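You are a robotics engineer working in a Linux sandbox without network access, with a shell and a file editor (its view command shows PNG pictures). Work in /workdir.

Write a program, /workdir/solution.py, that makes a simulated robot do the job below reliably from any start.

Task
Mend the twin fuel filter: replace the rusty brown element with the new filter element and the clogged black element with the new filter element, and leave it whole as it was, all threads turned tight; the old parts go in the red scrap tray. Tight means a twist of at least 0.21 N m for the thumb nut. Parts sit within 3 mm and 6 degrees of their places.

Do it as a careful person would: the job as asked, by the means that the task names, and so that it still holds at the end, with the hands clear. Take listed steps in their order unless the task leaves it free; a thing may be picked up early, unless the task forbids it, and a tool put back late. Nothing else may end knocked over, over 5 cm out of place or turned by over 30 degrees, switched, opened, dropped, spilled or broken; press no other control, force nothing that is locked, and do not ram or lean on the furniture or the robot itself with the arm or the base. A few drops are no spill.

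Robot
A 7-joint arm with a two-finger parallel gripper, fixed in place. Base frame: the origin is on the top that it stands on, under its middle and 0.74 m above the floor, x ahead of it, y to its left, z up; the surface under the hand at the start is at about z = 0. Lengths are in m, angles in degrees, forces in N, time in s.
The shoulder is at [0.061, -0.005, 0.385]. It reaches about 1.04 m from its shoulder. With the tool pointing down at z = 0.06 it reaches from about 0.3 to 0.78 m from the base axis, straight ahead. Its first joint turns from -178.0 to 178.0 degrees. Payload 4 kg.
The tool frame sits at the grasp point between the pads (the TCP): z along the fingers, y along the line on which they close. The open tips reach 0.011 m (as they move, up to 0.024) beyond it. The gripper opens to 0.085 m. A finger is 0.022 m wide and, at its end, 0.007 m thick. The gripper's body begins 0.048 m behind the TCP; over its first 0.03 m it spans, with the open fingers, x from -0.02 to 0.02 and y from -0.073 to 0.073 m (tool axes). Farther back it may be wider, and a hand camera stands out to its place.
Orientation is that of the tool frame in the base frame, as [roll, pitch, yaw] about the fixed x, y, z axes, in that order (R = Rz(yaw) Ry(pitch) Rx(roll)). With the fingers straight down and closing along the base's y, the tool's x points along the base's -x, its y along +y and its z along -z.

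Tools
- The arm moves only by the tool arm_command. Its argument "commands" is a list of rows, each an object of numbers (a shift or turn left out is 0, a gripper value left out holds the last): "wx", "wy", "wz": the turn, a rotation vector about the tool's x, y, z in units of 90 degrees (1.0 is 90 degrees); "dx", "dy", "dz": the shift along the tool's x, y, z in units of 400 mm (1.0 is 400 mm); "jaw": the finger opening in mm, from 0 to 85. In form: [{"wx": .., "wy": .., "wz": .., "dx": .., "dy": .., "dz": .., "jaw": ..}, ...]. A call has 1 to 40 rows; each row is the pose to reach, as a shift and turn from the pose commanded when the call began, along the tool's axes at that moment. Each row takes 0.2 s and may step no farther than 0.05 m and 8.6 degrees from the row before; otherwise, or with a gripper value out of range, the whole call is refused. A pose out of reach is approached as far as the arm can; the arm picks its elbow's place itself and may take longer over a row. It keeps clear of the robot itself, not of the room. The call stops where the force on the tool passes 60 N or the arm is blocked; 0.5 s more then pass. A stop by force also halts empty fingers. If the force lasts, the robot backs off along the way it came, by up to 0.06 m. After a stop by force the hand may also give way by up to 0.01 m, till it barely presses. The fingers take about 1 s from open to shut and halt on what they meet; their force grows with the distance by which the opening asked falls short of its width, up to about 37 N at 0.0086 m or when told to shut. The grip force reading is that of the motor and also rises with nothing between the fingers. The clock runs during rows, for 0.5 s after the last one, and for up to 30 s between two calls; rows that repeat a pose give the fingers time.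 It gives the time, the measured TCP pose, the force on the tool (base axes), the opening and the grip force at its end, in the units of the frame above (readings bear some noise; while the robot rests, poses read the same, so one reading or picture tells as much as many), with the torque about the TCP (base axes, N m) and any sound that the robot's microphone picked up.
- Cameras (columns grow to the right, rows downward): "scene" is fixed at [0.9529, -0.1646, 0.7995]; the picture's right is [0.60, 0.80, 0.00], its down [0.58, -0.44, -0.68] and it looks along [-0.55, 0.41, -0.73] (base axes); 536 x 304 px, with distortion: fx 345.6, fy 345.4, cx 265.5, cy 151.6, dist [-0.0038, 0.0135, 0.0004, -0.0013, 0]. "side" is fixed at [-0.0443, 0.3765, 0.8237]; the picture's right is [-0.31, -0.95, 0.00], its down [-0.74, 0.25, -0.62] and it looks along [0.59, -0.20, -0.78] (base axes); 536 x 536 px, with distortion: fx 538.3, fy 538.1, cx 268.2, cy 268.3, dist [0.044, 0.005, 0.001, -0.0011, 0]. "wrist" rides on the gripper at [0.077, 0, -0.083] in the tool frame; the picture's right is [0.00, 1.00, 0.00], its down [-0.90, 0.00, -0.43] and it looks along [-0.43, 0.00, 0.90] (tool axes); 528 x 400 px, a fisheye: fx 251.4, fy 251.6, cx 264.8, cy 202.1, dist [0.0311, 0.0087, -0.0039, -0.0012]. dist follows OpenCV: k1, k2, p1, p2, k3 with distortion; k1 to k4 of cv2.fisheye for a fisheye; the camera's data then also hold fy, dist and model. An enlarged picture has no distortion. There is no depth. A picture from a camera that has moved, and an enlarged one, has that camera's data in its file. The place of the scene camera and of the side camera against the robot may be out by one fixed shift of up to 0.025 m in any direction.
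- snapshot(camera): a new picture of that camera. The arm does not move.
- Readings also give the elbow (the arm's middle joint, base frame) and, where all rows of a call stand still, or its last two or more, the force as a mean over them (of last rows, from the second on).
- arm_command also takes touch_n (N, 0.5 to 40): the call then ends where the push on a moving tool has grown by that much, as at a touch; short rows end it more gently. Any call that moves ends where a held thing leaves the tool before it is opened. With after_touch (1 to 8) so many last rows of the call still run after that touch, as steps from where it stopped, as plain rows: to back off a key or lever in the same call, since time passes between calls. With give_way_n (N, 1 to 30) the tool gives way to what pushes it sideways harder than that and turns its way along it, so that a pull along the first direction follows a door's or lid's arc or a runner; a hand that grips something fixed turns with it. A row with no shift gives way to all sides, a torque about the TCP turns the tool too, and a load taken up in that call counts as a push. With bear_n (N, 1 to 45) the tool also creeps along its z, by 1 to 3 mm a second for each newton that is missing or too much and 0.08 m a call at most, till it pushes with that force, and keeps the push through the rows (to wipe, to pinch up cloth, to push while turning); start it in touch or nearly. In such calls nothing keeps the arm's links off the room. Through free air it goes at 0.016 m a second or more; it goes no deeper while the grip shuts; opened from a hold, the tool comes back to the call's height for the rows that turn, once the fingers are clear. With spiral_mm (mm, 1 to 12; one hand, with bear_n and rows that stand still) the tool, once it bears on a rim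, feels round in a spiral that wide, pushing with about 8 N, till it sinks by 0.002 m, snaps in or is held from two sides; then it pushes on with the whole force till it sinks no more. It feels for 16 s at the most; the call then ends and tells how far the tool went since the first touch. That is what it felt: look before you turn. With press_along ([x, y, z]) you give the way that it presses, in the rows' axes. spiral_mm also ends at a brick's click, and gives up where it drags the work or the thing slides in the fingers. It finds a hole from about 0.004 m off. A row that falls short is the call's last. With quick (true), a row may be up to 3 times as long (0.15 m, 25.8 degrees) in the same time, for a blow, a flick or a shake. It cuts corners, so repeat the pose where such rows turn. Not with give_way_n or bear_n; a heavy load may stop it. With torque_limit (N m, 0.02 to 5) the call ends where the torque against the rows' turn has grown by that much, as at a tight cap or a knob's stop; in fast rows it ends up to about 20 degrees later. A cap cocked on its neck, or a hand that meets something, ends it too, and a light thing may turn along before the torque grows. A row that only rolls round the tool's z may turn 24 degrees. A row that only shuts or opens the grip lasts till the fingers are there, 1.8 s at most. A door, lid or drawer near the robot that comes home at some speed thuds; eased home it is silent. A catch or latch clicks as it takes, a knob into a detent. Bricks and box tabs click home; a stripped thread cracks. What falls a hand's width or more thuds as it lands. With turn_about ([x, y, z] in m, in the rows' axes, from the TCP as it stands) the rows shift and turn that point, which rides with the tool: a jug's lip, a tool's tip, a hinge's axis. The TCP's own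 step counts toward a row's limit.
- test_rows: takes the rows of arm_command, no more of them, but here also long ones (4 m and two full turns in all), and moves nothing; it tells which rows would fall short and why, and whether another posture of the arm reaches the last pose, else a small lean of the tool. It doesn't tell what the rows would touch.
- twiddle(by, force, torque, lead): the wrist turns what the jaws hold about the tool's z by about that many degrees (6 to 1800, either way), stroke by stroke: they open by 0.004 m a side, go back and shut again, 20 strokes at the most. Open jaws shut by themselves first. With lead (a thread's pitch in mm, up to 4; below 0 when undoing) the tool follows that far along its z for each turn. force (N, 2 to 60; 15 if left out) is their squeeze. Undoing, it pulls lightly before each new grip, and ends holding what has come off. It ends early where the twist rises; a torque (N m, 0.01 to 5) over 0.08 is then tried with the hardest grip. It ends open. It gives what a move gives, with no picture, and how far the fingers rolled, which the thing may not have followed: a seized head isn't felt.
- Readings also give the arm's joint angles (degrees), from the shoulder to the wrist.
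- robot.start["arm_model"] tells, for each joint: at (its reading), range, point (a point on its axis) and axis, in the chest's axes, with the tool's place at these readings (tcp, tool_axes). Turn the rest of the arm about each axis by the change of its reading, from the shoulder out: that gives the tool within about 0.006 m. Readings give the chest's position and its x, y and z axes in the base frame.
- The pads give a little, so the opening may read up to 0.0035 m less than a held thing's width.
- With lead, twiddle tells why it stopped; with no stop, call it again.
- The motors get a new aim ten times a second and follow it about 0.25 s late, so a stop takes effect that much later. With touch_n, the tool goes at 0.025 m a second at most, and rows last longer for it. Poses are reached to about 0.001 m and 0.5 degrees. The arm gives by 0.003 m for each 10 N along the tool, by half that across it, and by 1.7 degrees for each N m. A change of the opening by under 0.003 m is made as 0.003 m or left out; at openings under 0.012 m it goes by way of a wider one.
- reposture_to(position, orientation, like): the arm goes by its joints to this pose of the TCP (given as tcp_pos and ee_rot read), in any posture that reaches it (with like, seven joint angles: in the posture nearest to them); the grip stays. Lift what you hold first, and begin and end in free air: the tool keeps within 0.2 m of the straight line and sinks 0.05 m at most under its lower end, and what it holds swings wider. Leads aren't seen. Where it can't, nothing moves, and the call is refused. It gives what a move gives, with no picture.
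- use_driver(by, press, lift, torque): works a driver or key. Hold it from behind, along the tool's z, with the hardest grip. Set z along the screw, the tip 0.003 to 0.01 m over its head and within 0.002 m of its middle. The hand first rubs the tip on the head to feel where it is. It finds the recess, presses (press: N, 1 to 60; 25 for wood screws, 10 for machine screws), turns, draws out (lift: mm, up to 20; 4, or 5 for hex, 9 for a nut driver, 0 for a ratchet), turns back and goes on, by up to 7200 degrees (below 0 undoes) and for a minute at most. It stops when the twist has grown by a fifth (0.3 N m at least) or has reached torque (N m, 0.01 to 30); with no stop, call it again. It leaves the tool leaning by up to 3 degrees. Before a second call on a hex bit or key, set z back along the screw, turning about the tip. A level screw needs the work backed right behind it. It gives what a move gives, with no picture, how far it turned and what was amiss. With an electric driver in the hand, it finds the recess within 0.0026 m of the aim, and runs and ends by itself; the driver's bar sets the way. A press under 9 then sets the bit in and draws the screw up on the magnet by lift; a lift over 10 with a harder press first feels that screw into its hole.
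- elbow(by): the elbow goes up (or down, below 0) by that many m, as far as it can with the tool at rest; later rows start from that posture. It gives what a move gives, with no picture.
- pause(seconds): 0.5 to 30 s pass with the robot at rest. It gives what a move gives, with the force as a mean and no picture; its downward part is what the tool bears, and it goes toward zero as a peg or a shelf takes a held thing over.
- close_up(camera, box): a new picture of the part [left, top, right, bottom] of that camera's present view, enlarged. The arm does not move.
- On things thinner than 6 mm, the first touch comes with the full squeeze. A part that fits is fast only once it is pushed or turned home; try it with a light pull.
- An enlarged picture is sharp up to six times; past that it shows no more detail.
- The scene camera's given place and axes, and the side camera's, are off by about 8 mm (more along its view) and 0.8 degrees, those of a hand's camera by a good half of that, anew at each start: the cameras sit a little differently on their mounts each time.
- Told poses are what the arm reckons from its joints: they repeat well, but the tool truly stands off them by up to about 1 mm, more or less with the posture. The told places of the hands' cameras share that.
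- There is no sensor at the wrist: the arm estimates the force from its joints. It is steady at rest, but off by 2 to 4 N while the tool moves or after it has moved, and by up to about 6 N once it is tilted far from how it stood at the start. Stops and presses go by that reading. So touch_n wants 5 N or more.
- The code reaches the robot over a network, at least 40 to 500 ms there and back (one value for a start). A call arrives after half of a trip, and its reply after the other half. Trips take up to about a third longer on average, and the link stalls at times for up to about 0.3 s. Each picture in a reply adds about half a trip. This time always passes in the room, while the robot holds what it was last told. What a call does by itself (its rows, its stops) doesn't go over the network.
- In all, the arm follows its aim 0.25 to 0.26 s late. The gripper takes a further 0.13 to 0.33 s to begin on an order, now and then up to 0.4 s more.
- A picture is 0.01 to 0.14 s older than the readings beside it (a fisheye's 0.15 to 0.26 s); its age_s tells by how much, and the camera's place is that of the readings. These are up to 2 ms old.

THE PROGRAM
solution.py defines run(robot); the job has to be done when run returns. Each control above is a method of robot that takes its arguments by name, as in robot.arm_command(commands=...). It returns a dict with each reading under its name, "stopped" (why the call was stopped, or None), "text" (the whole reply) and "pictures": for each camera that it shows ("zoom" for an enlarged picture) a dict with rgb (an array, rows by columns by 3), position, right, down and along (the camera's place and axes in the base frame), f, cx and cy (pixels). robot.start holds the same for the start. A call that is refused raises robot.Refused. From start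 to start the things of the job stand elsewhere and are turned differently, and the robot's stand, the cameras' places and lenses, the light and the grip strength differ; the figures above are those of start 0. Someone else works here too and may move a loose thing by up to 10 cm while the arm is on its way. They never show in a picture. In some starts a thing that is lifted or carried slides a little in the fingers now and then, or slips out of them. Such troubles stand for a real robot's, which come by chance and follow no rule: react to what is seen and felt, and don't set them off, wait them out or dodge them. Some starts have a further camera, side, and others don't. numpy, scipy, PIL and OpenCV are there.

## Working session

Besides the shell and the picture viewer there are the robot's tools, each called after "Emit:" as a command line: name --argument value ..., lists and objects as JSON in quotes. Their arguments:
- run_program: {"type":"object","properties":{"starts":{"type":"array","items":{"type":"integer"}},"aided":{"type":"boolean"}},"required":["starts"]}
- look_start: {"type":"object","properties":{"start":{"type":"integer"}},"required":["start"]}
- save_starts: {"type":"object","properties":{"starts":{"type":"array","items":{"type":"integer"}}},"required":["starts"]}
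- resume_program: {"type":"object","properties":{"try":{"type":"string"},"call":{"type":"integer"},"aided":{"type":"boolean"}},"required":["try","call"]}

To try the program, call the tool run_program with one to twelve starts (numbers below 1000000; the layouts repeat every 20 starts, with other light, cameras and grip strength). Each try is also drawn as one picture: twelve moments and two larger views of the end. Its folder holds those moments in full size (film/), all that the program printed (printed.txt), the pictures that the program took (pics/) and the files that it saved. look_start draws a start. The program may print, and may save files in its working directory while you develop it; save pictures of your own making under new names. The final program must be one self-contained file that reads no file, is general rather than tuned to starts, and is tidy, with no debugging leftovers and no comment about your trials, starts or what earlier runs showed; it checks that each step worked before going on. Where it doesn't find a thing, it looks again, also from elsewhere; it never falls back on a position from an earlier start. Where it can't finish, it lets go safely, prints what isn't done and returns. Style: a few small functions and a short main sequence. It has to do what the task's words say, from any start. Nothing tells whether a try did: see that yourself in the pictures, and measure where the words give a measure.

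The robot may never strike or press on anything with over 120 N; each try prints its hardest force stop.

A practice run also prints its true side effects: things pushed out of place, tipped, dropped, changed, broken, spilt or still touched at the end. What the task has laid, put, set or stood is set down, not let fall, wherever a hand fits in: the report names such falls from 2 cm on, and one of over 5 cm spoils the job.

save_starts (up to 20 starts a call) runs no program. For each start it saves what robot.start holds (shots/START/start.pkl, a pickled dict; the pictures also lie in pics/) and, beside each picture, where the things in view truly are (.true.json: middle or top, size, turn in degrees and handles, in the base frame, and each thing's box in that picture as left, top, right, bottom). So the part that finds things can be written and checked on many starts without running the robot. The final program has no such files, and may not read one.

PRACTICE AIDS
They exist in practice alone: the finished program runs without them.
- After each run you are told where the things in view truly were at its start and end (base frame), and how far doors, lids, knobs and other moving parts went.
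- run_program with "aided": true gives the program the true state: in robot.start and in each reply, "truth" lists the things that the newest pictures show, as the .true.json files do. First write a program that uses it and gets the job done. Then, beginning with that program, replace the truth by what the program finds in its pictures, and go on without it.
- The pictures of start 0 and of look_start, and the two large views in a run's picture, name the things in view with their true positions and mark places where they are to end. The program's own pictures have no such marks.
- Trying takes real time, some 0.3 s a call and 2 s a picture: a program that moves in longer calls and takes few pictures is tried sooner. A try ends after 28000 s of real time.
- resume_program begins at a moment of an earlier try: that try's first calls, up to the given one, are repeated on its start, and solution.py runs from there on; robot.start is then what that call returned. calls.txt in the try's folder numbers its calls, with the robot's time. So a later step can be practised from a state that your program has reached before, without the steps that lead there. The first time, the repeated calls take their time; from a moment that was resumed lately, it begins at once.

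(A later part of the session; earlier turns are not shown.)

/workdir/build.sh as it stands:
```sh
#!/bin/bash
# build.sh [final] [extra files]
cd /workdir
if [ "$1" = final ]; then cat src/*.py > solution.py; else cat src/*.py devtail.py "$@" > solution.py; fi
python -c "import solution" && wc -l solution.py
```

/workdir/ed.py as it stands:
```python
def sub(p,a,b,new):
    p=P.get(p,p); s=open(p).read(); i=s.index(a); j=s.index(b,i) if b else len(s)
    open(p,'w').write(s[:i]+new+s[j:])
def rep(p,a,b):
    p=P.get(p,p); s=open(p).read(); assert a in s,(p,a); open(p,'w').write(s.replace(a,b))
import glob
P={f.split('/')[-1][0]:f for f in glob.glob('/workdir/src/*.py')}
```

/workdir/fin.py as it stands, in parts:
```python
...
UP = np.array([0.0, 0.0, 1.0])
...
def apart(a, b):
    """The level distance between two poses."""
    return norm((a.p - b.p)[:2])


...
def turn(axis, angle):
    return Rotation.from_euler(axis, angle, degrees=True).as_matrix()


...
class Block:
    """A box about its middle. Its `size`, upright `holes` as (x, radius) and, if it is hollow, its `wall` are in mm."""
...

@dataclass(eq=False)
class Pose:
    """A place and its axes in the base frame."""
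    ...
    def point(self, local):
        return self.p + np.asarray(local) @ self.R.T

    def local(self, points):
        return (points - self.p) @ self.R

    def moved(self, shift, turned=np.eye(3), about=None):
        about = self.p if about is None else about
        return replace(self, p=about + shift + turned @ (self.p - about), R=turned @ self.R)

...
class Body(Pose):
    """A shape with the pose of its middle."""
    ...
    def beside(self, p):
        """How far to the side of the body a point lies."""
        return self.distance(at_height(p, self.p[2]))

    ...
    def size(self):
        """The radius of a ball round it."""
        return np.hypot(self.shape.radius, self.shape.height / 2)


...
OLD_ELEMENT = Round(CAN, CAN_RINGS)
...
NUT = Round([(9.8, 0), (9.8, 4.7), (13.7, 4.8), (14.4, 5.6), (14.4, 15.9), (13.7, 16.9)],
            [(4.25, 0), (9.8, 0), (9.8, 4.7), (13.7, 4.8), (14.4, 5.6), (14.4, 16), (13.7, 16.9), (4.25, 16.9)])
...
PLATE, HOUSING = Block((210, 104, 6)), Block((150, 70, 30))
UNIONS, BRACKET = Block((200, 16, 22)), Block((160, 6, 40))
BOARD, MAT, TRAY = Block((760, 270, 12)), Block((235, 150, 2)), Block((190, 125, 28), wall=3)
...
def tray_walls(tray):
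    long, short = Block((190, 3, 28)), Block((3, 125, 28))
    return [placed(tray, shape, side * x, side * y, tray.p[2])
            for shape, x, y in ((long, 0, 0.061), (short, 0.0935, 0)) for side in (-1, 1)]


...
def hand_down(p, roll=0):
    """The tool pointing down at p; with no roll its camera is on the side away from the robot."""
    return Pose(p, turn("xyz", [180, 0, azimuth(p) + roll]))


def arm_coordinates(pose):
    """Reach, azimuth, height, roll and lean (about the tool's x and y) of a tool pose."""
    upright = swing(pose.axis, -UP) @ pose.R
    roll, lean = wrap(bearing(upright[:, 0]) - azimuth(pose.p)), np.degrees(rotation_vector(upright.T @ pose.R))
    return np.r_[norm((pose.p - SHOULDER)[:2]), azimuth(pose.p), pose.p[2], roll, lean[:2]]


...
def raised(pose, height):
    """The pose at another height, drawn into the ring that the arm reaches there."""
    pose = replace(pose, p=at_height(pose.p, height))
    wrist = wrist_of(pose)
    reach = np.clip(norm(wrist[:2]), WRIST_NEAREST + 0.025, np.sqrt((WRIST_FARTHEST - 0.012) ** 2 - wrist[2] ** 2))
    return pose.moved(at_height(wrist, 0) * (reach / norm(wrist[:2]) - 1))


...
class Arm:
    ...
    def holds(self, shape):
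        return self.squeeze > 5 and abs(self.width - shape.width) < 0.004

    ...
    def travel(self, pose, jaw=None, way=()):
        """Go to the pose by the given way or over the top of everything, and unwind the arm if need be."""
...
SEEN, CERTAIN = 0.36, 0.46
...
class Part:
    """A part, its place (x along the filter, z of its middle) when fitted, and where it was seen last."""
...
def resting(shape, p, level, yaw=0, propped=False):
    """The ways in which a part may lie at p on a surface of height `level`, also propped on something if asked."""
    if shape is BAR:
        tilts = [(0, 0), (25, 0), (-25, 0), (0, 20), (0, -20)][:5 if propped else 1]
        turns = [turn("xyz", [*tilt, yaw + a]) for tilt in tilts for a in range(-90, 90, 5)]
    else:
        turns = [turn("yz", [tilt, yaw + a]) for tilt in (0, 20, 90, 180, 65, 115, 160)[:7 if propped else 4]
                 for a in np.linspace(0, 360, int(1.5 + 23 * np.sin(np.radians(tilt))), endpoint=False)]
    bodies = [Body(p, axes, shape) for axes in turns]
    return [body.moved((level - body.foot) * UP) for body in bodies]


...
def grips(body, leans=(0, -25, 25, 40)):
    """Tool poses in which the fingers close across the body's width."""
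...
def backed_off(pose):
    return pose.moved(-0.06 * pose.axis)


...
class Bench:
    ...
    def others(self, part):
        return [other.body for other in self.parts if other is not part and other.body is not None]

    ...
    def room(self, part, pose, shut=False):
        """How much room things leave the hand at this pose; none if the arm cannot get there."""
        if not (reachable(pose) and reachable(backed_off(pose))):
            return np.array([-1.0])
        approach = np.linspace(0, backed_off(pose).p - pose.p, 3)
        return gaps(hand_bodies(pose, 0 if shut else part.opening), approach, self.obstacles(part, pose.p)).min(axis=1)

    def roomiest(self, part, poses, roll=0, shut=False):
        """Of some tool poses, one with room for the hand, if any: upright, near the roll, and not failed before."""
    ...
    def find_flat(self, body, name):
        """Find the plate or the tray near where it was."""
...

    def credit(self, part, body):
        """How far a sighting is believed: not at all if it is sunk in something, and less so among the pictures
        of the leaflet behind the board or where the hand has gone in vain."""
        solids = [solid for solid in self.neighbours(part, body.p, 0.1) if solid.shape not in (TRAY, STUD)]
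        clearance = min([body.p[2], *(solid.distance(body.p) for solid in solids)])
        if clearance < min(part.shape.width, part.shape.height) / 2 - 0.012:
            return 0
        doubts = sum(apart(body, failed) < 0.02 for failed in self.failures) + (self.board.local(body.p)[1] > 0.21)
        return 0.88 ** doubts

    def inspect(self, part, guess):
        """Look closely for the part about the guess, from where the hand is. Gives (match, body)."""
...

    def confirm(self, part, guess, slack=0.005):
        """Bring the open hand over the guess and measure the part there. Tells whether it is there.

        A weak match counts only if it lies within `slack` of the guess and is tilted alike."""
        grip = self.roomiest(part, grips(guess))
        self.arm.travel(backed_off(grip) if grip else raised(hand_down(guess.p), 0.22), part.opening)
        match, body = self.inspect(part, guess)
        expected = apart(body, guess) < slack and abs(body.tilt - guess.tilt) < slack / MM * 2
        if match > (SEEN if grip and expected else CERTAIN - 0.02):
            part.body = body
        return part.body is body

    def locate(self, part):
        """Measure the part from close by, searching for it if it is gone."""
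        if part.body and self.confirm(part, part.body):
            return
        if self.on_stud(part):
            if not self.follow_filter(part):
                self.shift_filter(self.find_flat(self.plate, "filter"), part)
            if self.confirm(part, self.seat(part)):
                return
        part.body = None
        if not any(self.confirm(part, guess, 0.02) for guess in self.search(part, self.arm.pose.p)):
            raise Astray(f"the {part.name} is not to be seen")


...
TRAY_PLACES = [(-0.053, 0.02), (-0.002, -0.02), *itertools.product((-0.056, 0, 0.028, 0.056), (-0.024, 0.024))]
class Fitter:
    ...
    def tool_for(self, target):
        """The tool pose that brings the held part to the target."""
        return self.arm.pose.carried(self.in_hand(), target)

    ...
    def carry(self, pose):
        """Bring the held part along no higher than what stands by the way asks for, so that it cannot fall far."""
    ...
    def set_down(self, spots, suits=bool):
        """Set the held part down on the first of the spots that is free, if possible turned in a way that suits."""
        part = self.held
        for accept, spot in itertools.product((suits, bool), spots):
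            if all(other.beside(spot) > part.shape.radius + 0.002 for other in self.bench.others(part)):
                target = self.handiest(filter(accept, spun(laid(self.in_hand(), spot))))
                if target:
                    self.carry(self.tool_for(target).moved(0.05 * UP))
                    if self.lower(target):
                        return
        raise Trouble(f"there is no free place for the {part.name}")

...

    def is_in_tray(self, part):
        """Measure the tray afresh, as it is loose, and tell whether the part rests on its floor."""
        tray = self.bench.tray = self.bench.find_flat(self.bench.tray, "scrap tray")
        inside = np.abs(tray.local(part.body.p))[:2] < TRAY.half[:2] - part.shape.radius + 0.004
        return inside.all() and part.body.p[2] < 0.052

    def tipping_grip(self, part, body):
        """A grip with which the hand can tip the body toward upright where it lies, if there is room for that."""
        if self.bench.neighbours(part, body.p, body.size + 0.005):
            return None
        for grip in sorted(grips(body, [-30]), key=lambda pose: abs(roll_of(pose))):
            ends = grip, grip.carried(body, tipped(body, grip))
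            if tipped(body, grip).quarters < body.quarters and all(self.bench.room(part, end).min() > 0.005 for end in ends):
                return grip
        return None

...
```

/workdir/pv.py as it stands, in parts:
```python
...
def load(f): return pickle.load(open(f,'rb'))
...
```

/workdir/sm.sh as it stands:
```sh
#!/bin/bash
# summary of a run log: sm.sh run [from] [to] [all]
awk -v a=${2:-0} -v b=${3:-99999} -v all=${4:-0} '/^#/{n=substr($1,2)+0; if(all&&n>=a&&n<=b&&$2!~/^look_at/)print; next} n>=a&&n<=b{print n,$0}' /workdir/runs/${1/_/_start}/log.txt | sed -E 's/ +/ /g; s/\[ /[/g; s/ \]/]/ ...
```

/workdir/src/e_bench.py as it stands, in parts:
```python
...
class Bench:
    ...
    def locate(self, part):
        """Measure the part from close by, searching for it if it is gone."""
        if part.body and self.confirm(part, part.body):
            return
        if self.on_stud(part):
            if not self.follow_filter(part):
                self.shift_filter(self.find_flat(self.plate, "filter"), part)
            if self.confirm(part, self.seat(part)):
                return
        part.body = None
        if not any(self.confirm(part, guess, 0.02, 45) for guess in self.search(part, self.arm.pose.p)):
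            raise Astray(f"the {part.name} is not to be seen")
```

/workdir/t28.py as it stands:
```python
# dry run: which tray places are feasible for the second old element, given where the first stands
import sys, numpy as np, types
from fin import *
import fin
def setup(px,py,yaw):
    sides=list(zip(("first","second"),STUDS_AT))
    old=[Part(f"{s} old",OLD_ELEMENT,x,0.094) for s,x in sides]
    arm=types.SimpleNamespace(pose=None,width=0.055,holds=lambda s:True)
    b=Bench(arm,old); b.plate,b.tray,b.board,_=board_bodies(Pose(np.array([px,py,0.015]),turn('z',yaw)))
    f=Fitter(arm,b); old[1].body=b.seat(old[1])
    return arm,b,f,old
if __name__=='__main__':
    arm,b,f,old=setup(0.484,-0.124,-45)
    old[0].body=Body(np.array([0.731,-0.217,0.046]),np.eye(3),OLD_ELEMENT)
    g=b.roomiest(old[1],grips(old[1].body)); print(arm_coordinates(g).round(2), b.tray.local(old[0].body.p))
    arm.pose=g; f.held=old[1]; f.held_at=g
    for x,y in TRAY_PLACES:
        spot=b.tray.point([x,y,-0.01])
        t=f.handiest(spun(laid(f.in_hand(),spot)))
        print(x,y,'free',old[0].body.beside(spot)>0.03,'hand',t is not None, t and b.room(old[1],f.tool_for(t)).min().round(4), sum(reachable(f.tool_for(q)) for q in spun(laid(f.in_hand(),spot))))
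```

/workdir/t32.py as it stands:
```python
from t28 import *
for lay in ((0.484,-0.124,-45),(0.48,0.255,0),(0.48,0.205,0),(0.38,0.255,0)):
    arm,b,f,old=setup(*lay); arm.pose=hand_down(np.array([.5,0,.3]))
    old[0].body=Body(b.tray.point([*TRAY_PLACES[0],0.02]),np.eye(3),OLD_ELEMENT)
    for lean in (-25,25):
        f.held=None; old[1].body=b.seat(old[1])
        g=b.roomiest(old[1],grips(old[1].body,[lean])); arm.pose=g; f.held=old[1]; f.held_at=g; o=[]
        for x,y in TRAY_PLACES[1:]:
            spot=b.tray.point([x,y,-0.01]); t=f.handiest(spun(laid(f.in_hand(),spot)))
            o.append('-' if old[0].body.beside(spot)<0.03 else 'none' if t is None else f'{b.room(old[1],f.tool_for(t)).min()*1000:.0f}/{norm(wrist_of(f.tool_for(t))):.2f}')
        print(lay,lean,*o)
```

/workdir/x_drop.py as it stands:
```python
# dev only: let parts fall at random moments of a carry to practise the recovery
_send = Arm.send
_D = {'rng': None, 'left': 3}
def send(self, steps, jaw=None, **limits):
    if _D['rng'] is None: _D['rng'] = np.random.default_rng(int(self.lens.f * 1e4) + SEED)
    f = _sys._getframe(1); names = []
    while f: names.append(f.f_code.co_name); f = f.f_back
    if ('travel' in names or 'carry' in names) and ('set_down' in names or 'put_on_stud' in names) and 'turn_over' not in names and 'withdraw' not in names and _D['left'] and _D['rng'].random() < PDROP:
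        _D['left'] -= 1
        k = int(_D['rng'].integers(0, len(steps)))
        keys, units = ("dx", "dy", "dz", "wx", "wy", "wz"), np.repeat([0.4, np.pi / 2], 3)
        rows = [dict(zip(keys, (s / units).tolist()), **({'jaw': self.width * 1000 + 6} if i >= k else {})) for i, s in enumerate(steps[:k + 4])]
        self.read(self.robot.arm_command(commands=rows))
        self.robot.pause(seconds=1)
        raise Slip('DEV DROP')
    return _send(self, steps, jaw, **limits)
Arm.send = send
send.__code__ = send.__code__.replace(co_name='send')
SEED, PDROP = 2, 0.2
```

```bash
cd /workdir && ./sm.sh 026_71 462 520 1 118 | grep -v "^#.*\(release\|confirm\|travel\|search\)" | grep -v "==\|!!\|cands" ; ./sm.sh 026_71 670 680 0 118 | grep -v "==\|!!\|cands"; python - <<'EOF'
import pickle,numpy as np
for n in (455,465,515,525,600,900):
    r=pickle.load(open(f'/workdir/runs/026_start71/c{n:04d}.pkl','rb')); print(n,[(t['name'][-4:],[round(x*1000) for x in t['centre']],t['yaw'],t['tilt']) for t in r.get('truth',[]) if 'nut' in t['name'] or 'tray' in t['name']])
EOF
```

```text
466 search NUT 0.57 [455.3 121.9 9.4] t180.0 y-179.9 d[-4.2 3.5 -7.1] ERR [0.3 -0.1 0.4] T t180 y134.0
468 confirm NUT 0.61 [455. 122.1 8.4] t180.0 y-180.0 d[-0.3 0.2 -1.] ERR [-0. 0.1 -0.6] T t180 y134.0
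#470 go<touch 2 {'touch_n': 8} 937.9s p[456.7 121.9 51.3] r[-179.7,-0.1,-57.8] F[0.2 -1.5 3.] T0.05 w47.6 q-19,-113 st
471 grasp NUT 0.56 [454.9 122. 9.] t180.0 y-0.1 d[-0.1 -0.1 0.7] ERR [-0.1 -0. 0.] T t180 y134.0
475 confirm NUT 0.59 [454.5 122.1 8.5] t180.0 y-0.0 d[-0.5 -0. 0.1] ERR [-0.5 0.1 -0.5] T t180 y134.0
#477 go<touch 2 {'touch_n': 8} 949.4s p[455.2 120.7 51.2] r[-179.8,0.1,-87.4] F[-0.9 -0.8 4.1] T-0.06 w47.6 q-14,-135 
478 grasp NUT 0.56 [454.6 122.2 8.7] t180.0 y180.0 d[0.1 0.2 0.2] ERR [-0.4 0.2 -0.3] T t180 y134.0
482 confirm NUT 0.58 [454.6 123.2 8.2] t180.0 y0.0 d[0.1 1.1 -0.3] ERR [-0.4 1.2 -0.8] T t180 y134.0
#484 go<touch 2 {'touch_n': 8} 960.6s p[455. 122.6 49.2] r[-179.7,-0.1,-117.5] F[0.4 -1.5 1.6] T-0.07 w47.2 q-8,-154 s
485 grasp NUT 0.55 [454.8 122.4 8.8] t180.0 y0.0 d[0.2 -0.7 0.6] ERR [-0.2 0.4 -0.2] T t180 y134.0
489 confirm NUT 0.56 [455. 121.6 8.5] t180.0 y-0.0 d[0.4 -1.5 0.3] ERR [-0. -0.4 -0.5] T t180 y134.0
#491 go<touch 2 {'touch_n': 8} 976.2s p[454.7 122.2 49.6] r[179.6,0.1,62.2] F[-0.2 -0.3 2.] T0.07 w46.8 q-43,-16 stopp
492 grasp NUT 0.55 [455. 121.2 7.8] t180.0 y180.0 d[-0. -0.4 -0.7] ERR [-0. -0.8 -1.2] T t180 y134.0
496 confirm NUT 0.60 [455.6 121.8 9.] t180.0 y-179.9 d[0.6 0.2 0.5] ERR [0.6 -0.2 -0.] T t180 y134.0
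500 search NUT 0.58 [454.6 121.9 8.7] t180.0 y179.8 d[-1.2 1.8 -7.7] ERR [-0.4 -0.1 -0.3] T t180 y134.0
501 search NUT 0.22 [577.3 82. 24.3] t90.0 y65.5 d[1. 1.8 1.9] ERR [122.3 -40. 15.3] T t180 y134.0
502 search NUT 0.30 [601.1 41.8 27.6] t65.0 y63.4 d[-10.6 -0.1 5.2] ERR [146.1 -80.2 18.6] T t180 y134.0
503 search NUT 0.26 [537.2 236.2 76.5] t65.0 y123.6 d[-19.5 -3.2 1.2] ERR [109.2 -18.8 -90.5] T t0 y43.0
506 search NUT 0.39 [428.8 252. 175.5] t20.0 y39.1 d[-1.9 0.6 -12.8] ERR [0.8 -3. 8.5] T t0 y43.0
507 search NUT 0.32 [626.4 46.6 25.] t169.8 y-143.5 d[-9.9 12.5 2.7] ERR [171.4 -75.4 16.] T t180 y134.0
508 search NUT 0.58 [454.9 120. 4.7] t180.0 y180.0 d[0.1 -3.1 -11.8] ERR [-0.1 -2. -4.3] T t180 y134.0
509 search NUT 0.47 [426.5 255.7 160.2] t13.5 y-19.3 d[22.1 4.1 -5.8] ERR [-1.5 0.7 -6.8] T t0 y43.0
511 confirm NUT 0.46 [425.1 256.4 162.] t20.0 y-19.2 d[-1.4 0.7 1.8] ERR [-2.9 1.4 -5.] T t0 y43.0
#513 go<touch 2 {'touch_n': 8} 1031.5s p[422.2 258.8 183.5] r[178.2,-5.0,-24.6] F[-0.3 0.3 -0.1] T-0.03 w46.8 q-33,-95
514 grasp NUT 0.52 [427.9 254.6 167.9] t0.0 y-19.1 d[2.8 -1.8 5.8] ERR [-0.1 -0.4 0.9] T t0 y43.0
518 confirm NUT 0.57 [428.8 254.8 168.5] t0.0 y-19.3 d[3.7 -1.6 6.5] ERR [0.8 -0.2 1.5] T t0 y43.0
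670 confirm NUT 0.32 [128.3 302.8 31.6] t67.7 y172.4 d[20.9 -1.1 2.4] ERR [-299.7 47.8 -135.4] T t0 y43.0
672 confirm NUT 0.21 [479.4 229.7 61.2] t65.0 y-89.2 d[0.8 -0.4 3.9] ERR [51.4 -25.3 -105.8] T t0 y43.0
674 confirm NUT 0.42 [658.2 158. 37.6] t66.6 y-119.8 d[2.8 4.7 8.] ERR [203.2 36. 28.6] T t180 y134.0
677 grasp NUT 0.38 [662.9 164.5 48.5] t118.9 y-119.7 d[4.7 6.6 10.9] ERR [207.9 42.5 39.5] T t180 y134.0
455 [(' nut', [433, 255, 167], 44.0, 0), (' nut', [685, 252, 21], -98.0, 180), ('tray', [724, 330, 26], 1.0, 0)]
465 []
515 []
525 []
600 []
900 []
```

```bash
cd /workdir && python - <<'EOF'
import pickle,cv2,numpy as np
R=[pickle.load(open(f'/workdir/runs/026_start71/c{n:04d}.pkl','rb')) for n in (465,468,471)]
cv2.imwrite('/workdir/my/n71.png',np.hstack([cv2.resize(r['pictures']['zoom']['rgb'],(360,360)) for r in R])[:,:,::-1])
for n in (464,467,470,512,673):
    r=pickle.load(open(f'/workdir/runs/026_start71/c{n:04d}.pkl','rb')); print(n,[(t['name'][-4:],[round(x*1000) for x in t['centre']],t['yaw'],t['tilt']) for t in r.get('truth',[]) if 'tray' in t['name'] or 'head' in t['name'] or 'board' in t['name']])
EOF
```

```text
464 []
467 []
470 []
512 []
673 []
```

View /workdir/my/n71.png

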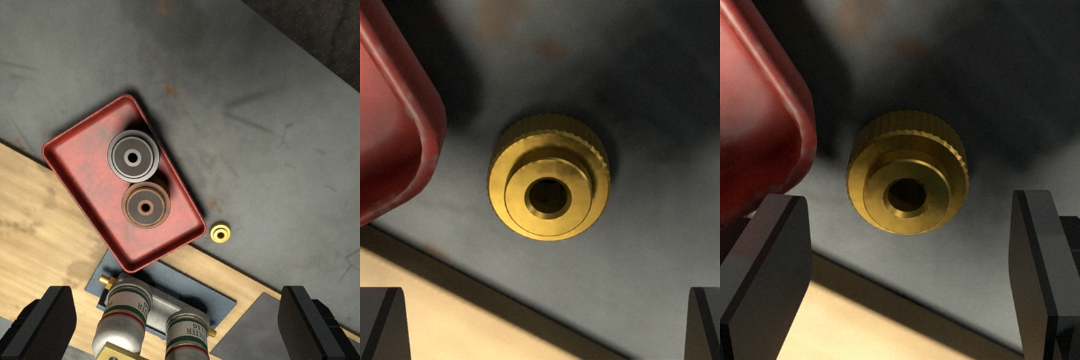

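```bash
cd /workdir && ./sm.sh 026_81 186 228 1 112 | grep -v "^#.*\(release\|confirm\|travel\|search\|grip<\|go<lower\|take\)" | grep -v "cands"; ./sm.sh 026_81 229 721 0 112 | grep "==\|confirm OLD\|search OLD 0.[4-9]" | head -24; grep -h "grip<grasp" runs/02[456]*/log.txt | sed -E 's/.* w([0-9.]+) .*/\1/' | sort -n | uniq -c | awk '{printf "%s:%s ",$2,$1}'
```

```text
#186 go<touch 2 {'touch_n': 6} 413.9s p[663.8 303.2 67.6] r[179.7,24.9,163.5] F[-0.4 -0.3 2.3] T0.07 w55.9 q-49,
190 confirm OLD 0.70 [691.4 293.4 44.2] t0.0 y74.8 d[18.4 -7.2 -1.5] ERR [-54.6 19.4 -1.8] T t0 y76.0
192 find_flat -> [725.1 279.9 26.] t0.0 y-0.2ERR [0.1 -0.1 -0.] T t0 y0.0 
192 == scrap second old element
194 confirm OLD 0.65 [525.6 203.4 93.1] t0.0 y-0.3 d[-0.5 -2. -0.9] ERR [-0.4 -1.6 -0.9] T t0 y0.0
196 find_flat -> [724.8 280.1 26.] t0.0 y-0.2ERR [-0.2 0.1 -0.] T t0 y0.0 
#198 go<touch 2 {'touch_n': 8} 443.9s p[530. 195.1 115.] r[-179.8,25.0,-66.3] F[0.8 -0.4 0.5] T0.36 w74.4 q-28,-
199 grasp OLD 0.46 [525.2 206. 93.6] t0.0 y-0.2 d[-0.5 2.6 0.4] ERR [-0.8 1. -0.4] T t0 y0.0
#200 go<touch 1 {'touch_n': 8} 446.1s p[528.9 197.2 116.7] r[179.8,24.7,-66.6] F[1.5 -0.1 0.8] T0.39 w74.4 q-28,
204 H:lower OLD 0.58 [754.8 254.7 105.8] t0.5 y-15.2 d[0.2 -1. 3.3] ERR [-0.2 1.7 -0.2] T t0 y-15.0
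#206 go<touch 2 {'touch_n': 6} 456.0s p[755.1 247.8 125.7] r[-179.9,24.6,-81.7] F[1. -1.2 1.6] T0.06 w55.9 q-22,
#207 go<touch 2 {'touch_n': 9} 457.2s p[753.1 248.1 125.8] r[180.0,24.7,-81.7] F[-0.5 -0.8 0.5] T0.16 w55.9 q-22
210 H:lower OLD 0.59 [754.5 304.9 105.7] t0.7 y-135.1 d[0.2 0.1 3.] ERR [1.5 -0.1 -0.3] T t0 y-135.0
#212 go<touch 2 {'touch_n': 6} 468.9s p[745. 307.6 122.4] r[179.4,24.7,158.5] F[-0.1 0.7 1.8] T0.07 w55.9 q-23,1
#213 go<touch 2 {'touch_n': 9} 470.1s p[744.2 307.1 122.4] r[179.5,24.2,158.5] F[-0.2 -0.2 1.1] T0.1 w55.9 q-23,
216 H:lower OLD 0.49 [782.5 256.1 102.9] t16.7 y-149.3 d[-0.5 0.3 0.3] ERR [0.5 -0.9 -1.1] T t14 y-150.0
#218 go<touch 2 {'touch_n': 6} 475.8s p[773.8 261.9 115.6] r[179.2,41.5,143.0] F[-1.2 -0.5 -0.4] T0.06 w55.9 q-8
#219 go<touch 2 {'touch_n': 9} 478.9s p[772.5 263.4 68.7] r[179.3,41.7,143.0] F[-0.4 -1.5 1.4] T0.03 w55.9 q-6,7
227 confirm OLD 0.29 [779.3 259.1 56.3] t160.0 y-50.2 d[-3. 2.7 1.2] ERR [-1.7 2.1 -0.7] T t38 y-145.0
227 == search second old element
279 search OLD 0.45 [667.4 454.2 55.1] t90.3 y179.5 d[7.3 -8.8 19.] ERR [-55.6 161.2 9.1] T t0 y72.0
382 confirm OLD 0.30 [668.4 466.6 67.1] t90.3 y178.5 d[1. 12.4 12.] ERR [-54.6 173.6 21.1] T t0 y72.0
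384 confirm OLD 0.53 [782. 258.5 56.5] t35.9 y-39.6 d[-0.4 1.1 4.9] ERR [1. 1.5 -0.5] T t38 y-145.0
401 confirm OLD 0.64 [738.4 266.7 42.3] t0.0 y-54.6 d[-12.4 9.2 -10.8] ERR [-1.6 -0.3 -3.7] T t0 y-163.0
403 == fit first new element
425 == fit second new element
446 == fit first bowl
467 == fit second bowl
487 == fit clamp bar
508 == tighten first thumb nut
508 == fit first thumb nut
617 == tighten second thumb nut
617 == fit second thumb nut
705 == scrap first old element
707 confirm OLD 0.37 [695.3 310.1 45.1] t163.9 y14.4 d[3.9 16.7 0.9] ERR [-8.7 0.1 -0.9] T t0 y71.0
707 == search first old element
711 search OLD 0.70 [703.3 311.1 43.7] t0.0 y-0.1 d[-0.5 -0.9 5.6] ERR [-0.7 1.1 -2.3] T t0 y71.0
713 confirm OLD 0.72 [703.3 309.2 42.4] t0.0 y0.0 d[0.1 -1.9 -1.3] ERR [-0.7 -0.8 -3.6] T t0 y71.0
715 == scrap second old element
717 confirm OLD 0.77 [738.6 265.9 41.4] t0.0 y-54.6 d[0.2 -0.8 -0.8] ERR [-1.4 -0.1 -4.6] T t0 y-163.0
25.8:2 25.9:11 26.0:24 26.1:1 27.9:2 28.0:7 28.1:7 28.3:13 28.4:11 28.5:4 28.6:1 28.7:5 28.8:37 28.9:21 32.0:1 54.7:4 54.8:8 54.9:3 55.0:1 55.1:13 55.2:26 55.3:5 55.4:4 55.5:23 55.6:28 55.7:27 55.8:13 55.9:30 56.0:54 56.1:6 56.2:9 
```

```bash
cd /workdir && cat > e4.py <<'EOF'
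from ed import *
rep('a','''@dataclass(eq=False)
class Pose:''','''class Wall(Block):
    """A thin box with corners all along it, since a finger can straddle it anywhere between its ends."""

    def __init__(self, size):
        super().__init__(size)
        ticks = [np.linspace(-1, 1, int(length / 6) + 2) for length in size[:2]]
        self.corners = np.array(list(itertools.product(*ticks, (-1, 1)))) * self.half


@dataclass(eq=False)
class Pose:''')
rep('b','Block((200, 16, 22)), Block((160, 6, 40))','Block((200, 16, 22)), Wall((160, 6, 40))')
rep('b','Block((190, 3, 28)), Block((3, 125, 28))','Wall((190, 3, 28)), Wall((3, 125, 28))')
rep('d','abs(self.width - shape.width) < 0.004','-0.004 < self.width - shape.width < 0.002')
rep('e','(0, 20, 90, 180, 65, 115, 160)[:7 if propped else 4]','(0, 20, 90, 180, 42, 65, 115, 160)[:8 if propped else 4]')
sub('e','    def confirm(self','    def locate(self','''    def confirm(self, part, guess, rough=False):
        """Bring the open hand over the guess and measure the part there. Tells whether it is there.

        If it is seen off the guess, it is looked at again; it must then match well unless the guess is rough."""
        for _ in range(3):
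            grip = self.roomiest(part, grips(guess))
            self.arm.travel(backed_off(grip) if grip else raised(hand_down(guess.p), 0.22), part.opening)
            match, body = self.inspect(part, guess)
            agrees = apart(body, guess) < 0.005 and abs(body.tilt - guess.tilt) < 10
            if match < (SEEN if grip and (agrees or rough) else CERTAIN - 0.02):
                return False
            if agrees:
                break
            guess = body
        part.body = body
        return True

''')
rep('e','self.confirm(part, guess, 0.02, 45)','self.confirm(part, guess, rough=True)')
rep('e','''    def credit(self''','''    def follow_tray(self, part):
        """Measure the tray again, as it is loose, and whatever lies in it besides the part."""
        contents = [other for other in self.parts if other.body in self.others(part) and self.tray.beside(other.body.p) < 0]
        self.tray = self.find_flat(self.tray, "scrap tray")
        for other in contents:
            match, body = self.inspect(other, other.body)
            if match < CERTAIN or apart(body, other.body) > 0.006:
                self.locate(other)

    def credit(self''')
sub('f','    def is_in_tray','    def tipping_grip','''    def is_in_tray(self, part):
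        """Look at the tray, and tell whether the part rests on its floor."""
        self.bench.follow_tray(part)
        inside = np.abs(self.bench.tray.local(part.body.p))[:2] < TRAY.half[:2] - part.shape.radius + 0.004
        return inside.all() and part.body.p[2] < 0.052

''')
rep('f','self.carry(self.tool_for(target).moved(0.05 * UP))','self.carry(self.tool_for(target).moved(0.065 * UP))')
EOF
python e4.py && cat src/*.py > fin.py && cat > t33.py <<'EOF'
from t28 import *
import time
arm,b,f,old=setup(0.48,0.255,0); arm.pose=hand_down(np.array([.5,0,.3]))
for o,pl in zip(old,TRAY_PLACES): o.body=Body(b.tray.point([*pl,0.02]),np.eye(3),OLD_ELEMENT)
for p in ((0.6855,0.2523,0.0205),(0.76,0.2523,0.0205),(0.615,0.33,0.0205),(0.78,0.287,0.024),(0.66,0.287,0.024),(0.78,0.36,0.024)):
    nut=Part('n',NUT,0.046,0.1675,Body(np.array(p),turn('y',180),NUT)); t=time.time()
    g=b.roomiest(nut,grips(nut.body)); print(p, g and (round(g.yaw),arm_coordinates(g)[5].round(),(b.room(nut,g).min()*1000).round(1)),round(time.time()-t,2))
EOF
timeout 200 python t33.py; timeout 200 python t32.py | cut -c1-90 | head -4; ./build.sh; cp fin.py solution_027.py; awk 'length>125' fin.py | wc -l
```

```text
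(0.6855, 0.2523, 0.0205) (82, np.float64(0.0), np.float64(0.1)) 0.1
(0.76, 0.2523, 0.0205) (95, np.float64(25.0), np.float64(3.1)) 0.12
(0.615, 0.33, 0.0205) (1, np.float64(0.0), np.float64(3.6)) 0.12
(0.78, 0.287, 0.024) (-23, np.float64(25.0), np.float64(-2.5)) 0.1
(0.66, 0.287, 0.024) (26, np.float64(25.0), np.float64(-2.9)) 0.29
(0.78, 0.36, 0.024) (42, np.float64(25.0), np.float64(-0.5)) 0.08
(0.484, -0.124, -45) -25 13/0.67 - - 18/0.67 - 12/0.63 10/0.64 10/0.63 10/0.67
(0.484, -0.124, -45) 25 9/0.59 - - 10/0.59 - 10/0.58 10/0.59 10/0.60 14/0.62
(0.48, 0.255, 0) -25 15/0.72 - - 9/0.68 - 10/0.65 10/0.68 10/0.68 10/0.72
(0.48, 0.255, 0) 25 15/0.72 - - 9/0.68 - 10/0.62 10/0.64 10/0.65 15/0.67
1472 solution.py
2
```

```bash
cd /workdir && cat > e5.py <<'EOF'
from ed import *
rep('b','''    long, short = Wall((190, 3, 28)), Wall((3, 125, 28))''','''    """The tray's walls, thickened by what its place may be out."""
    long, short = Wall((190, 6, 28)), Wall((6, 125, 28))''')
EOF
python e5.py && cat src/*.py > fin.py && timeout 200 python t33.py; cp fin.py solution_027.py; sed -i 's/^SEED, PDROP = .*/SEED, PDROP = 5, 0.2/' x_drop.py; ./build.sh x_drop.py; find runs -name '[cr][0-9][0-9][0-9][0-9].pkl' -delete
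```

```text
(0.6855, 0.2523, 0.0205) (97, np.float64(-0.0), np.float64(-0.9)) 0.14
(0.76, 0.2523, 0.0205) (95, np.float64(25.0), np.float64(2.2)) 0.14
(0.615, 0.33, 0.0205) (1, np.float64(0.0), np.float64(2.1)) 0.13
(0.78, 0.287, 0.024) None 0.1
(0.66, 0.287, 0.024) None 0.31
(0.78, 0.36, 0.024) (57, np.float64(25.0), np.float64(-0.2)) 0.09
1492 solution.py
```

Emit:
run_program --starts '[61,63,64,66,67,72,76,88]' --aided true

```text
start 61: the program ran to its end; ended at 1273 s after 505 calls; force stops 0; side effects: tf bowl0 on the floor; picture: runs/027_start61/film.png
truly, at the start (base frame, m): clamp bar middle [0.48, 0.205, 0.155], turned 0.0 degrees; new filter element middle [0.222, 0.25, 0.044], turned 70.0 degrees; filter bowl middle [0.434, 0.205, 0.134], turned 0.0 degrees; new filter element middle [0.225, 0.377, 0.042], turned -89.0 degrees; filter bowl middle [0.526, 0.205, 0.134], turned 0.0 degrees; thumb nut middle [0.434, 0.205, 0.167], turned 0.0 degrees; thumb nut middle [0.526, 0.205, 0.167], turned 0.0 degrees; rusty brown element middle [0.434, 0.205, 0.094], turned 0.0 degrees; clogged black element middle [0.526, 0.205, 0.094], turned 0.0 degrees; scrap top [0.725, 0.28, 0.016], turned 0.0 degrees; twin filter head middle [0.48, 0.205, 0.095], turned 0.0 degrees; filter board middle [0.48, 0.245, 0.007], turned 0.0 degrees; leaflet middle [0.489, 0.519, 0.133], turned -2.0 degrees
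truly, at the end (base frame, m): clamp bar middle [0.651, 0.036, 0.004], turned -30.0 degrees; new filter element middle [0.435, 0.204, 0.094], turned 85.0 degrees; filter bowl middle [0.605, -0.244, -0.712], turned 33.0 degrees; new filter element middle [0.527, 0.205, 0.094], turned -88.0 degrees; filter bowl middle [0.53, 0.046, 0.018], turned -18.0 degrees; thumb nut middle [0.641, 0.16, 0.021], turned 97.0 degrees; thumb nut middle [0.7, 0.16, 0.021], turned 129.0 degrees; rusty brown element middle [0.673, 0.301, 0.046], turned 77.0 degrees; clogged black element middle [0.724, 0.261, 0.046], turned -15.0 degrees; scrap top [0.725, 0.28, 0.016], turned 0.0 degrees
Stopped, as the first bowl is not to be seen. Not done: fit the first bowl; fit the second bowl; fit the clamp bar; tighten the first thumb nut; tighten the second thumb nut; check on the first old element; check on the second old element

start 63: the program ran to its end; ended at 1375 s after 677 calls; force stops 0; side effects: none; picture: runs/027_start63/film.png
truly, at the start (base frame, m): clamp bar middle [0.43, 0.255, 0.155], turned 0.0 degrees; new filter element middle [0.196, 0.341, 0.043], turned -38.0 degrees; filter bowl middle [0.384, 0.255, 0.134], turned 0.0 degrees; new filter element middle [0.361, 0.445, 0.038], turned -153.0 degrees; filter bowl middle [0.476, 0.255, 0.134], turned 0.0 degrees; thumb nut middle [0.384, 0.255, 0.167], turned 0.0 degrees; thumb nut middle [0.476, 0.255, 0.167], turned 0.0 degrees; rusty brown element middle [0.384, 0.255, 0.094], turned 0.0 degrees; clogged black element middle [0.476, 0.255, 0.094], turned 0.0 degrees; scrap top [0.675, 0.33, 0.016], turned 0.0 degrees
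truly, at the end (base frame, m): clamp bar middle [0.428, 0.257, 0.155], turned 0.0 degrees; new filter element middle [0.475, 0.256, 0.094], turned -158.0 degrees; filter bowl middle [0.382, 0.256, 0.133], turned 119.0 degrees; new filter element middle [0.382, 0.257, 0.094], turned -4.0 degrees; filter bowl middle [0.475, 0.257, 0.133], turned -3.0 degrees; thumb nut middle [0.383, 0.256, 0.167], turned 47.0 degrees; thumb nut middle [0.475, 0.256, 0.167], turned 106.0 degrees; rusty brown element middle [0.624, 0.35, 0.046], turned 87.0 degrees; clogged black element middle [0.674, 0.31, 0.046], turned 46.0 degrees; scrap top [0.674, 0.33, 0.016], turned 0.0 degrees; red scrap tray middle [0.674, 0.33, 0.026], turned 0.0 degrees; twin filter head middle [0.429, 0.256, 0.095], turned 0.0 degrees; filter board middle [0.429, 0.295, 0.007], turned 0.0 degrees

start 64: the program ran to its end; ended at 1390 s after 605 calls; force stops 0; side effects: none; picture: runs/027_start64/film.png
truly, at the start (base frame, m): clamp bar middle [0.43, 0.205, 0.155], turned 0.0 degrees; new filter element middle [0.268, 0.349, 0.042], turned 135.0 degrees; filter bowl middle [0.384, 0.205, 0.134], turned 0.0 degrees; new filter element middle [0.25, 0.25, 0.044], turned 176.0 degrees; filter bowl middle [0.476, 0.205, 0.134], turned 0.0 degrees; thumb nut middle [0.384, 0.205, 0.167], turned 0.0 degrees; thumb nut middle [0.476, 0.205, 0.167], turned 0.0 degrees; rusty brown element middle [0.384, 0.205, 0.094], turned 0.0 degrees; clogged black element middle [0.476, 0.205, 0.094], turned 0.0 degrees; scrap top [0.675, 0.28, 0.016], turned 0.0 degrees; twin filter head middle [0.43, 0.205, 0.095], turned 0.0 degrees; filter board middle [0.43, 0.245, 0.007], turned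 0.0 degrees; red scrap tray middle [0.675, 0.28, 0.026], turned 0.0 degrees
truly, at the end (base frame, m): clamp bar middle [0.431, 0.205, 0.155], turned 0.0 degrees; new filter element middle [0.476, 0.204, 0.094], turned 136.0 degrees; filter bowl middle [0.384, 0.205, 0.133], turned 12.0 degrees; new filter element middle [0.384, 0.205, 0.094], turned -164.0 degrees; filter bowl middle [0.476, 0.205, 0.133], turned 7.0 degrees; thumb nut middle [0.384, 0.205, 0.167], turned 66.0 degrees; thumb nut middle [0.476, 0.205, 0.167], turned 74.0 degrees; rusty brown element middle [0.622, 0.3, 0.046], turned 49.0 degrees; clogged black element middle [0.674, 0.261, 0.046], turned -45.0 degrees; scrap top [0.675, 0.281, 0.016], turned 0.0 degrees; red scrap tray middle [0.675, 0.281, 0.026], turned 0.0 degrees; twin filter head middle [0.43, 0.205, 0.095], turned 0.0 degrees; filter board middle [0.43, 0.245, 0.007], turned 0.0 degrees; leaflet middle [0.448, 0.543, 0.133], turned -9.0 degrees

start 66: the program ran to its end; ended at 1268 s after 528 calls; force stops 0; side effects: none; picture: runs/027_start66/film.png
truly, at the start (base frame, m): clamp bar middle [0.48, 0.205, 0.155], turned 0.0 degrees; new filter element middle [0.243, 0.246, 0.044], turned -80.0 degrees; filter bowl middle [0.434, 0.205, 0.134], turned 0.0 degrees; new filter element middle [0.327, 0.258, 0.044], turned 100.0 degrees; filter bowl middle [0.526, 0.205, 0.134], turned 0.0 degrees; thumb nut middle [0.434, 0.205, 0.167], turned 0.0 degrees; thumb nut middle [0.526, 0.205, 0.167], turned 0.0 degrees; rusty brown element middle [0.434, 0.205, 0.094], turned 0.0 degrees; clogged black element middle [0.526, 0.205, 0.094], turned 0.0 degrees; scrap top [0.725, 0.28, 0.016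], turned 0.0 degrees
truly, at the end (base frame, m): clamp bar middle [0.65, 0.035, 0.004], turned -15.0 degrees; new filter element middle [0.526, 0.204, 0.094], turned 160.0 degrees; filter bowl middle [0.126, 0.212, 0.032], turned -178.0 degrees; new filter element middle [0.434, 0.205, 0.094], turned 140.0 degrees; filter bowl middle [0.53, 0.045, 0.018], turned -15.0 degrees; thumb nut middle [0.64, 0.161, 0.021], turned 73.0 degrees; thumb nut middle [0.699, 0.161, 0.021], turned 128.0 degrees; rusty brown element middle [0.673, 0.301, 0.046], turned 74.0 degrees; clogged black element middle [0.724, 0.26, 0.046], turned -19.0 degrees; scrap top [0.725, 0.28, 0.016], turned 0.0 degrees; twin filter head middle [0.48, 0.205, 0.095], turned 0.0 degrees; filter board middle [0.48, 0.245, 0.007], turned 0.0 degrees
Stopped, as the first bowl is not to be seen. Not done: fit the first bowl; fit the second bowl; fit the clamp bar; tighten the first thumb nut; tighten the second thumb nut; check on the first old element; check on the second old element

start 67: the program ran to its end; ended at 1505 s after 732 calls; force stops 0; side effects: none; picture: runs/027_start67/film.png
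truly, at the start (base frame, m): clamp bar middle [0.38, 0.255, 0.155], turned 0.0 degrees; new filter element middle [0.272, 0.408, 0.042], turned 10.0 degrees; filter bowl middle [0.334, 0.255, 0.134], turned 0.0 degrees; new filter element middle [0.146, 0.299, 0.044], turned 37.0 degrees; filter bowl middle [0.426, 0.255, 0.134], turned 0.0 degrees; thumb nut middle [0.334, 0.255, 0.167], turned 0.0 degrees; thumb nut middle [0.426, 0.255, 0.167], turned 0.0 degrees; rusty brown element middle [0.334, 0.255, 0.094], turned 0.0 degrees; clogged black element middle [0.426, 0.255, 0.094], turned 0.0 degrees; scrap top [0.625, 0.33, 0.016], turned 0.0 degrees; twin filter head middle [0.38, 0.255, 0.095], turned 0.0 degrees; red scrap tray middle [0.625, 0.33, 0.026], turned 0.0 degrees; filter board middle [0.38, 0.295, 0.007], turned 0.0 degrees
truly, at the end (base frame, m): clamp bar middle [0.378, 0.254, 0.155], turned 0.0 degrees; new filter element middle [0.333, 0.253, 0.094], turned 70.0 degrees; filter bowl middle [0.332, 0.254, 0.133], turned 96.0 degrees; new filter element middle [0.424, 0.254, 0.094], turned 52.0 degrees; filter bowl middle [0.424, 0.254, 0.133], turned 0.0 degrees; thumb nut middle [0.333, 0.253, 0.167], turned 39.0 degrees; thumb nut middle [0.425, 0.254, 0.167], turned -154.0 degrees; rusty brown element middle [0.572, 0.351, 0.046], turned 65.0 degrees; clogged black element middle [0.621, 0.312, 0.046], turned 55.0 degrees; scrap top [0.625, 0.33, 0.016], turned 0.0 degrees; red scrap tray middle [0.625, 0.33, 0.026], turned 0.0 degrees; leaflet middle [0.483, 0.583, 0.133], turned 6.0 degrees; twin filter head middle [0.379, 0.253, 0.095], turned 0.0 degrees; filter board middle [0.38, 0.295, 0.007], turned 0.0 degrees

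start 72: the program ran to its end; ended at 958 s after 406 calls; force stops 0; side effects: none; picture: runs/027_start72/film.png
truly, at the start (base frame, m): clamp bar middle [0.48, 0.255, 0.155], turned 0.0 degrees; new filter element middle [0.414, 0.405, 0.042], turned -173.0 degrees; filter bowl middle [0.434, 0.255, 0.134], turned 0.0 degrees; new filter element middle [0.256, 0.265, 0.044], turned 163.0 degrees; filter bowl middle [0.526, 0.255, 0.134], turned 0.0 degrees; thumb nut middle [0.434, 0.255, 0.167], turned 0.0 degrees; thumb nut middle [0.526, 0.255, 0.167], turned 0.0 degrees; rusty brown element middle [0.434, 0.255, 0.094], turned 0.0 degrees; clogged black element middle [0.526, 0.255, 0.094], turned 0.0 degrees; scrap top [0.725, 0.33, 0.016], turned 0.0 degrees
truly, at the end (base frame, m): clamp bar middle [0.65, 0.086, 0.004], turned -30.0 degrees; new filter element middle [0.434, 0.254, 0.094], turned 173.0 degrees; filter bowl middle [0.136, 0.058, 0.018], turned -160.0 degrees; new filter element middle [0.526, 0.254, 0.094], turned 43.0 degrees; filter bowl middle [0.53, 0.094, 0.018], turned -15.0 degrees; thumb nut middle [0.641, 0.211, 0.021], turned 94.0 degrees; thumb nut middle [0.7, 0.211, 0.021], turned 137.0 degrees; rusty brown element middle [0.672, 0.35, 0.046], turned 77.0 degrees; clogged black element middle [0.724, 0.311, 0.046], turned 0.0 degrees; scrap top [0.725, 0.33, 0.016], turned 0.0 degrees; twin filter head middle [0.48, 0.255, 0.095], turned 0.0 degrees; filter board middle [0.48, 0.295, 0.007], turned 0.0 degrees
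Stopped, as the hand has no room at the first bowl. Not done: fit the first bowl; fit the second bowl; fit the clamp bar; tighten the first thumb nut; tighten the second thumb nut; check on the first old element; check on the second old element

start 76: the program ran to its end; ended at 1808 s after 830 calls; force stops 0; side effects: tf nut1 on the floor; picture: runs/027_start76/film.png
truly, at the start (base frame, m): clamp bar middle [0.484, -0.124, 0.155], turned -45.0 degrees; new filter element middle [0.524, 0.021, 0.042], turned 155.0 degrees; filter bowl middle [0.452, -0.091, 0.134], turned -45.0 degrees; new filter element middle [0.362, 0.202, 0.042], turned -138.0 degrees; filter bowl middle [0.517, -0.156, 0.134], turned -45.0 degrees; thumb nut middle [0.452, -0.091, 0.167], turned -45.0 degrees; thumb nut middle [0.517, -0.156, 0.167], turned -45.0 degrees; rusty brown element middle [0.452, -0.091, 0.094], turned -45.0 degrees; clogged black element middle [0.517, -0.156, 0.094], turned -45.0 degrees; scrap top [0.711, -0.244, 0.016], turned -45.0 degrees; twin filter head middle [0.484, -0.124, 0.095], turned -45.0 degrees
truly, at the end (base frame, m): clamp bar middle [0.484, -0.124, 0.155], turned -45.0 degrees; new filter element middle [0.451, -0.092, 0.094], turned -130.0 degrees; filter bowl middle [0.451, -0.091, 0.133], turned 177.0 degrees; new filter element middle [0.517, -0.157, 0.094], turned -139.0 degrees; filter bowl middle [0.517, -0.156, 0.134], turned 59.0 degrees; thumb nut middle [0.452, -0.091, 0.167], turned -24.0 degrees; thumb nut middle [-2.681, -2.598, -0.725], turned 170.0 degrees; rusty brown element middle [0.688, -0.191, 0.046], turned 30.0 degrees; clogged black element middle [0.696, -0.256, 0.046],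 turned -74.0 degrees; scrap top [0.711, -0.244, 0.016], turned -45.0 degrees; leaflet middle [0.664, 0.196, 0.133], turned -35.0 degrees; twin filter head middle [0.484, -0.124, 0.095], turned -45.0 degrees; filter board middle [0.513, -0.096, 0.007], turned -45.0 degrees
Stopped, as the second thumb nut is not to be seen. Not done: tighten the second thumb nut; check on the first old element; check on the second old element

start 88: the program ran to its end; ended at 1340 s after 446 calls; force stops 0; side effects: tf new1 on the floor; picture: runs/027_start88/film.png
truly, at the start (base frame, m): clamp bar middle [0.484, -0.124, 0.155], turned -45.0 degrees; new filter element middle [0.33, 0.035, 0.044], turned -52.0 degrees; filter bowl middle [0.452, -0.091, 0.134], turned -45.0 degrees; new filter element middle [0.377, 0.252, 0.038], turned 146.0 degrees; filter bowl middle [0.517, -0.156, 0.134], turned -45.0 degrees; thumb nut middle [0.452, -0.091, 0.167], turned -45.0 degrees; thumb nut middle [0.517, -0.156, 0.167], turned -45.0 degrees; rusty brown element middle [0.452, -0.091, 0.094], turned -45.0 degrees; clogged black element middle [0.517, -0.156, 0.094], turned -45.0 degrees; scrap top [0.711, -0.244, 0.016], turned -45.0 degrees
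truly, at the end (base frame, m): clamp bar middle [0.484, -0.365, 0.004], turned -75.0 degrees; new filter element middle [0.451, -0.093, 0.094], turned -36.0 degrees; filter bowl middle [0.336, -0.202, 0.018], turned -60.0 degrees; new filter element middle [-0.247, -0.469, -0.712], turned -42.0 degrees; filter bowl middle [0.405, -0.273, 0.018], turned -60.0 degrees; thumb nut middle [0.567, -0.269, 0.021], turned 48.0 degrees; thumb nut middle [0.608, -0.311, 0.021], turned 83.0 degrees; rusty brown element middle [0.689, -0.195, 0.046], turned 29.0 degrees; clogged black element middle [0.696, -0.258, 0.046], turned 16.0 degrees; scrap top [0.711, -0.244, 0.016], turned -45.0 degrees; leaflet middle [0.768, 0.013, 0.133], turned -45.0 degrees; red scrap tray middle [0.711, -0.244, 0.026], turned -45.0 degrees; twin filter head middle [0.484, -0.125, 0.095], turned -45.0 degrees; filter board middle [0.513, -0.096, 0.007], turned -45.0 degrees
Stopped, as the second new element is not to be seen. Not done: fit the second new element; fit the first bowl; fit the second bowl; fit the clamp bar; tighten the first thumb nut; tighten the second thumb nut; check on the first old element; check on the second old element
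```

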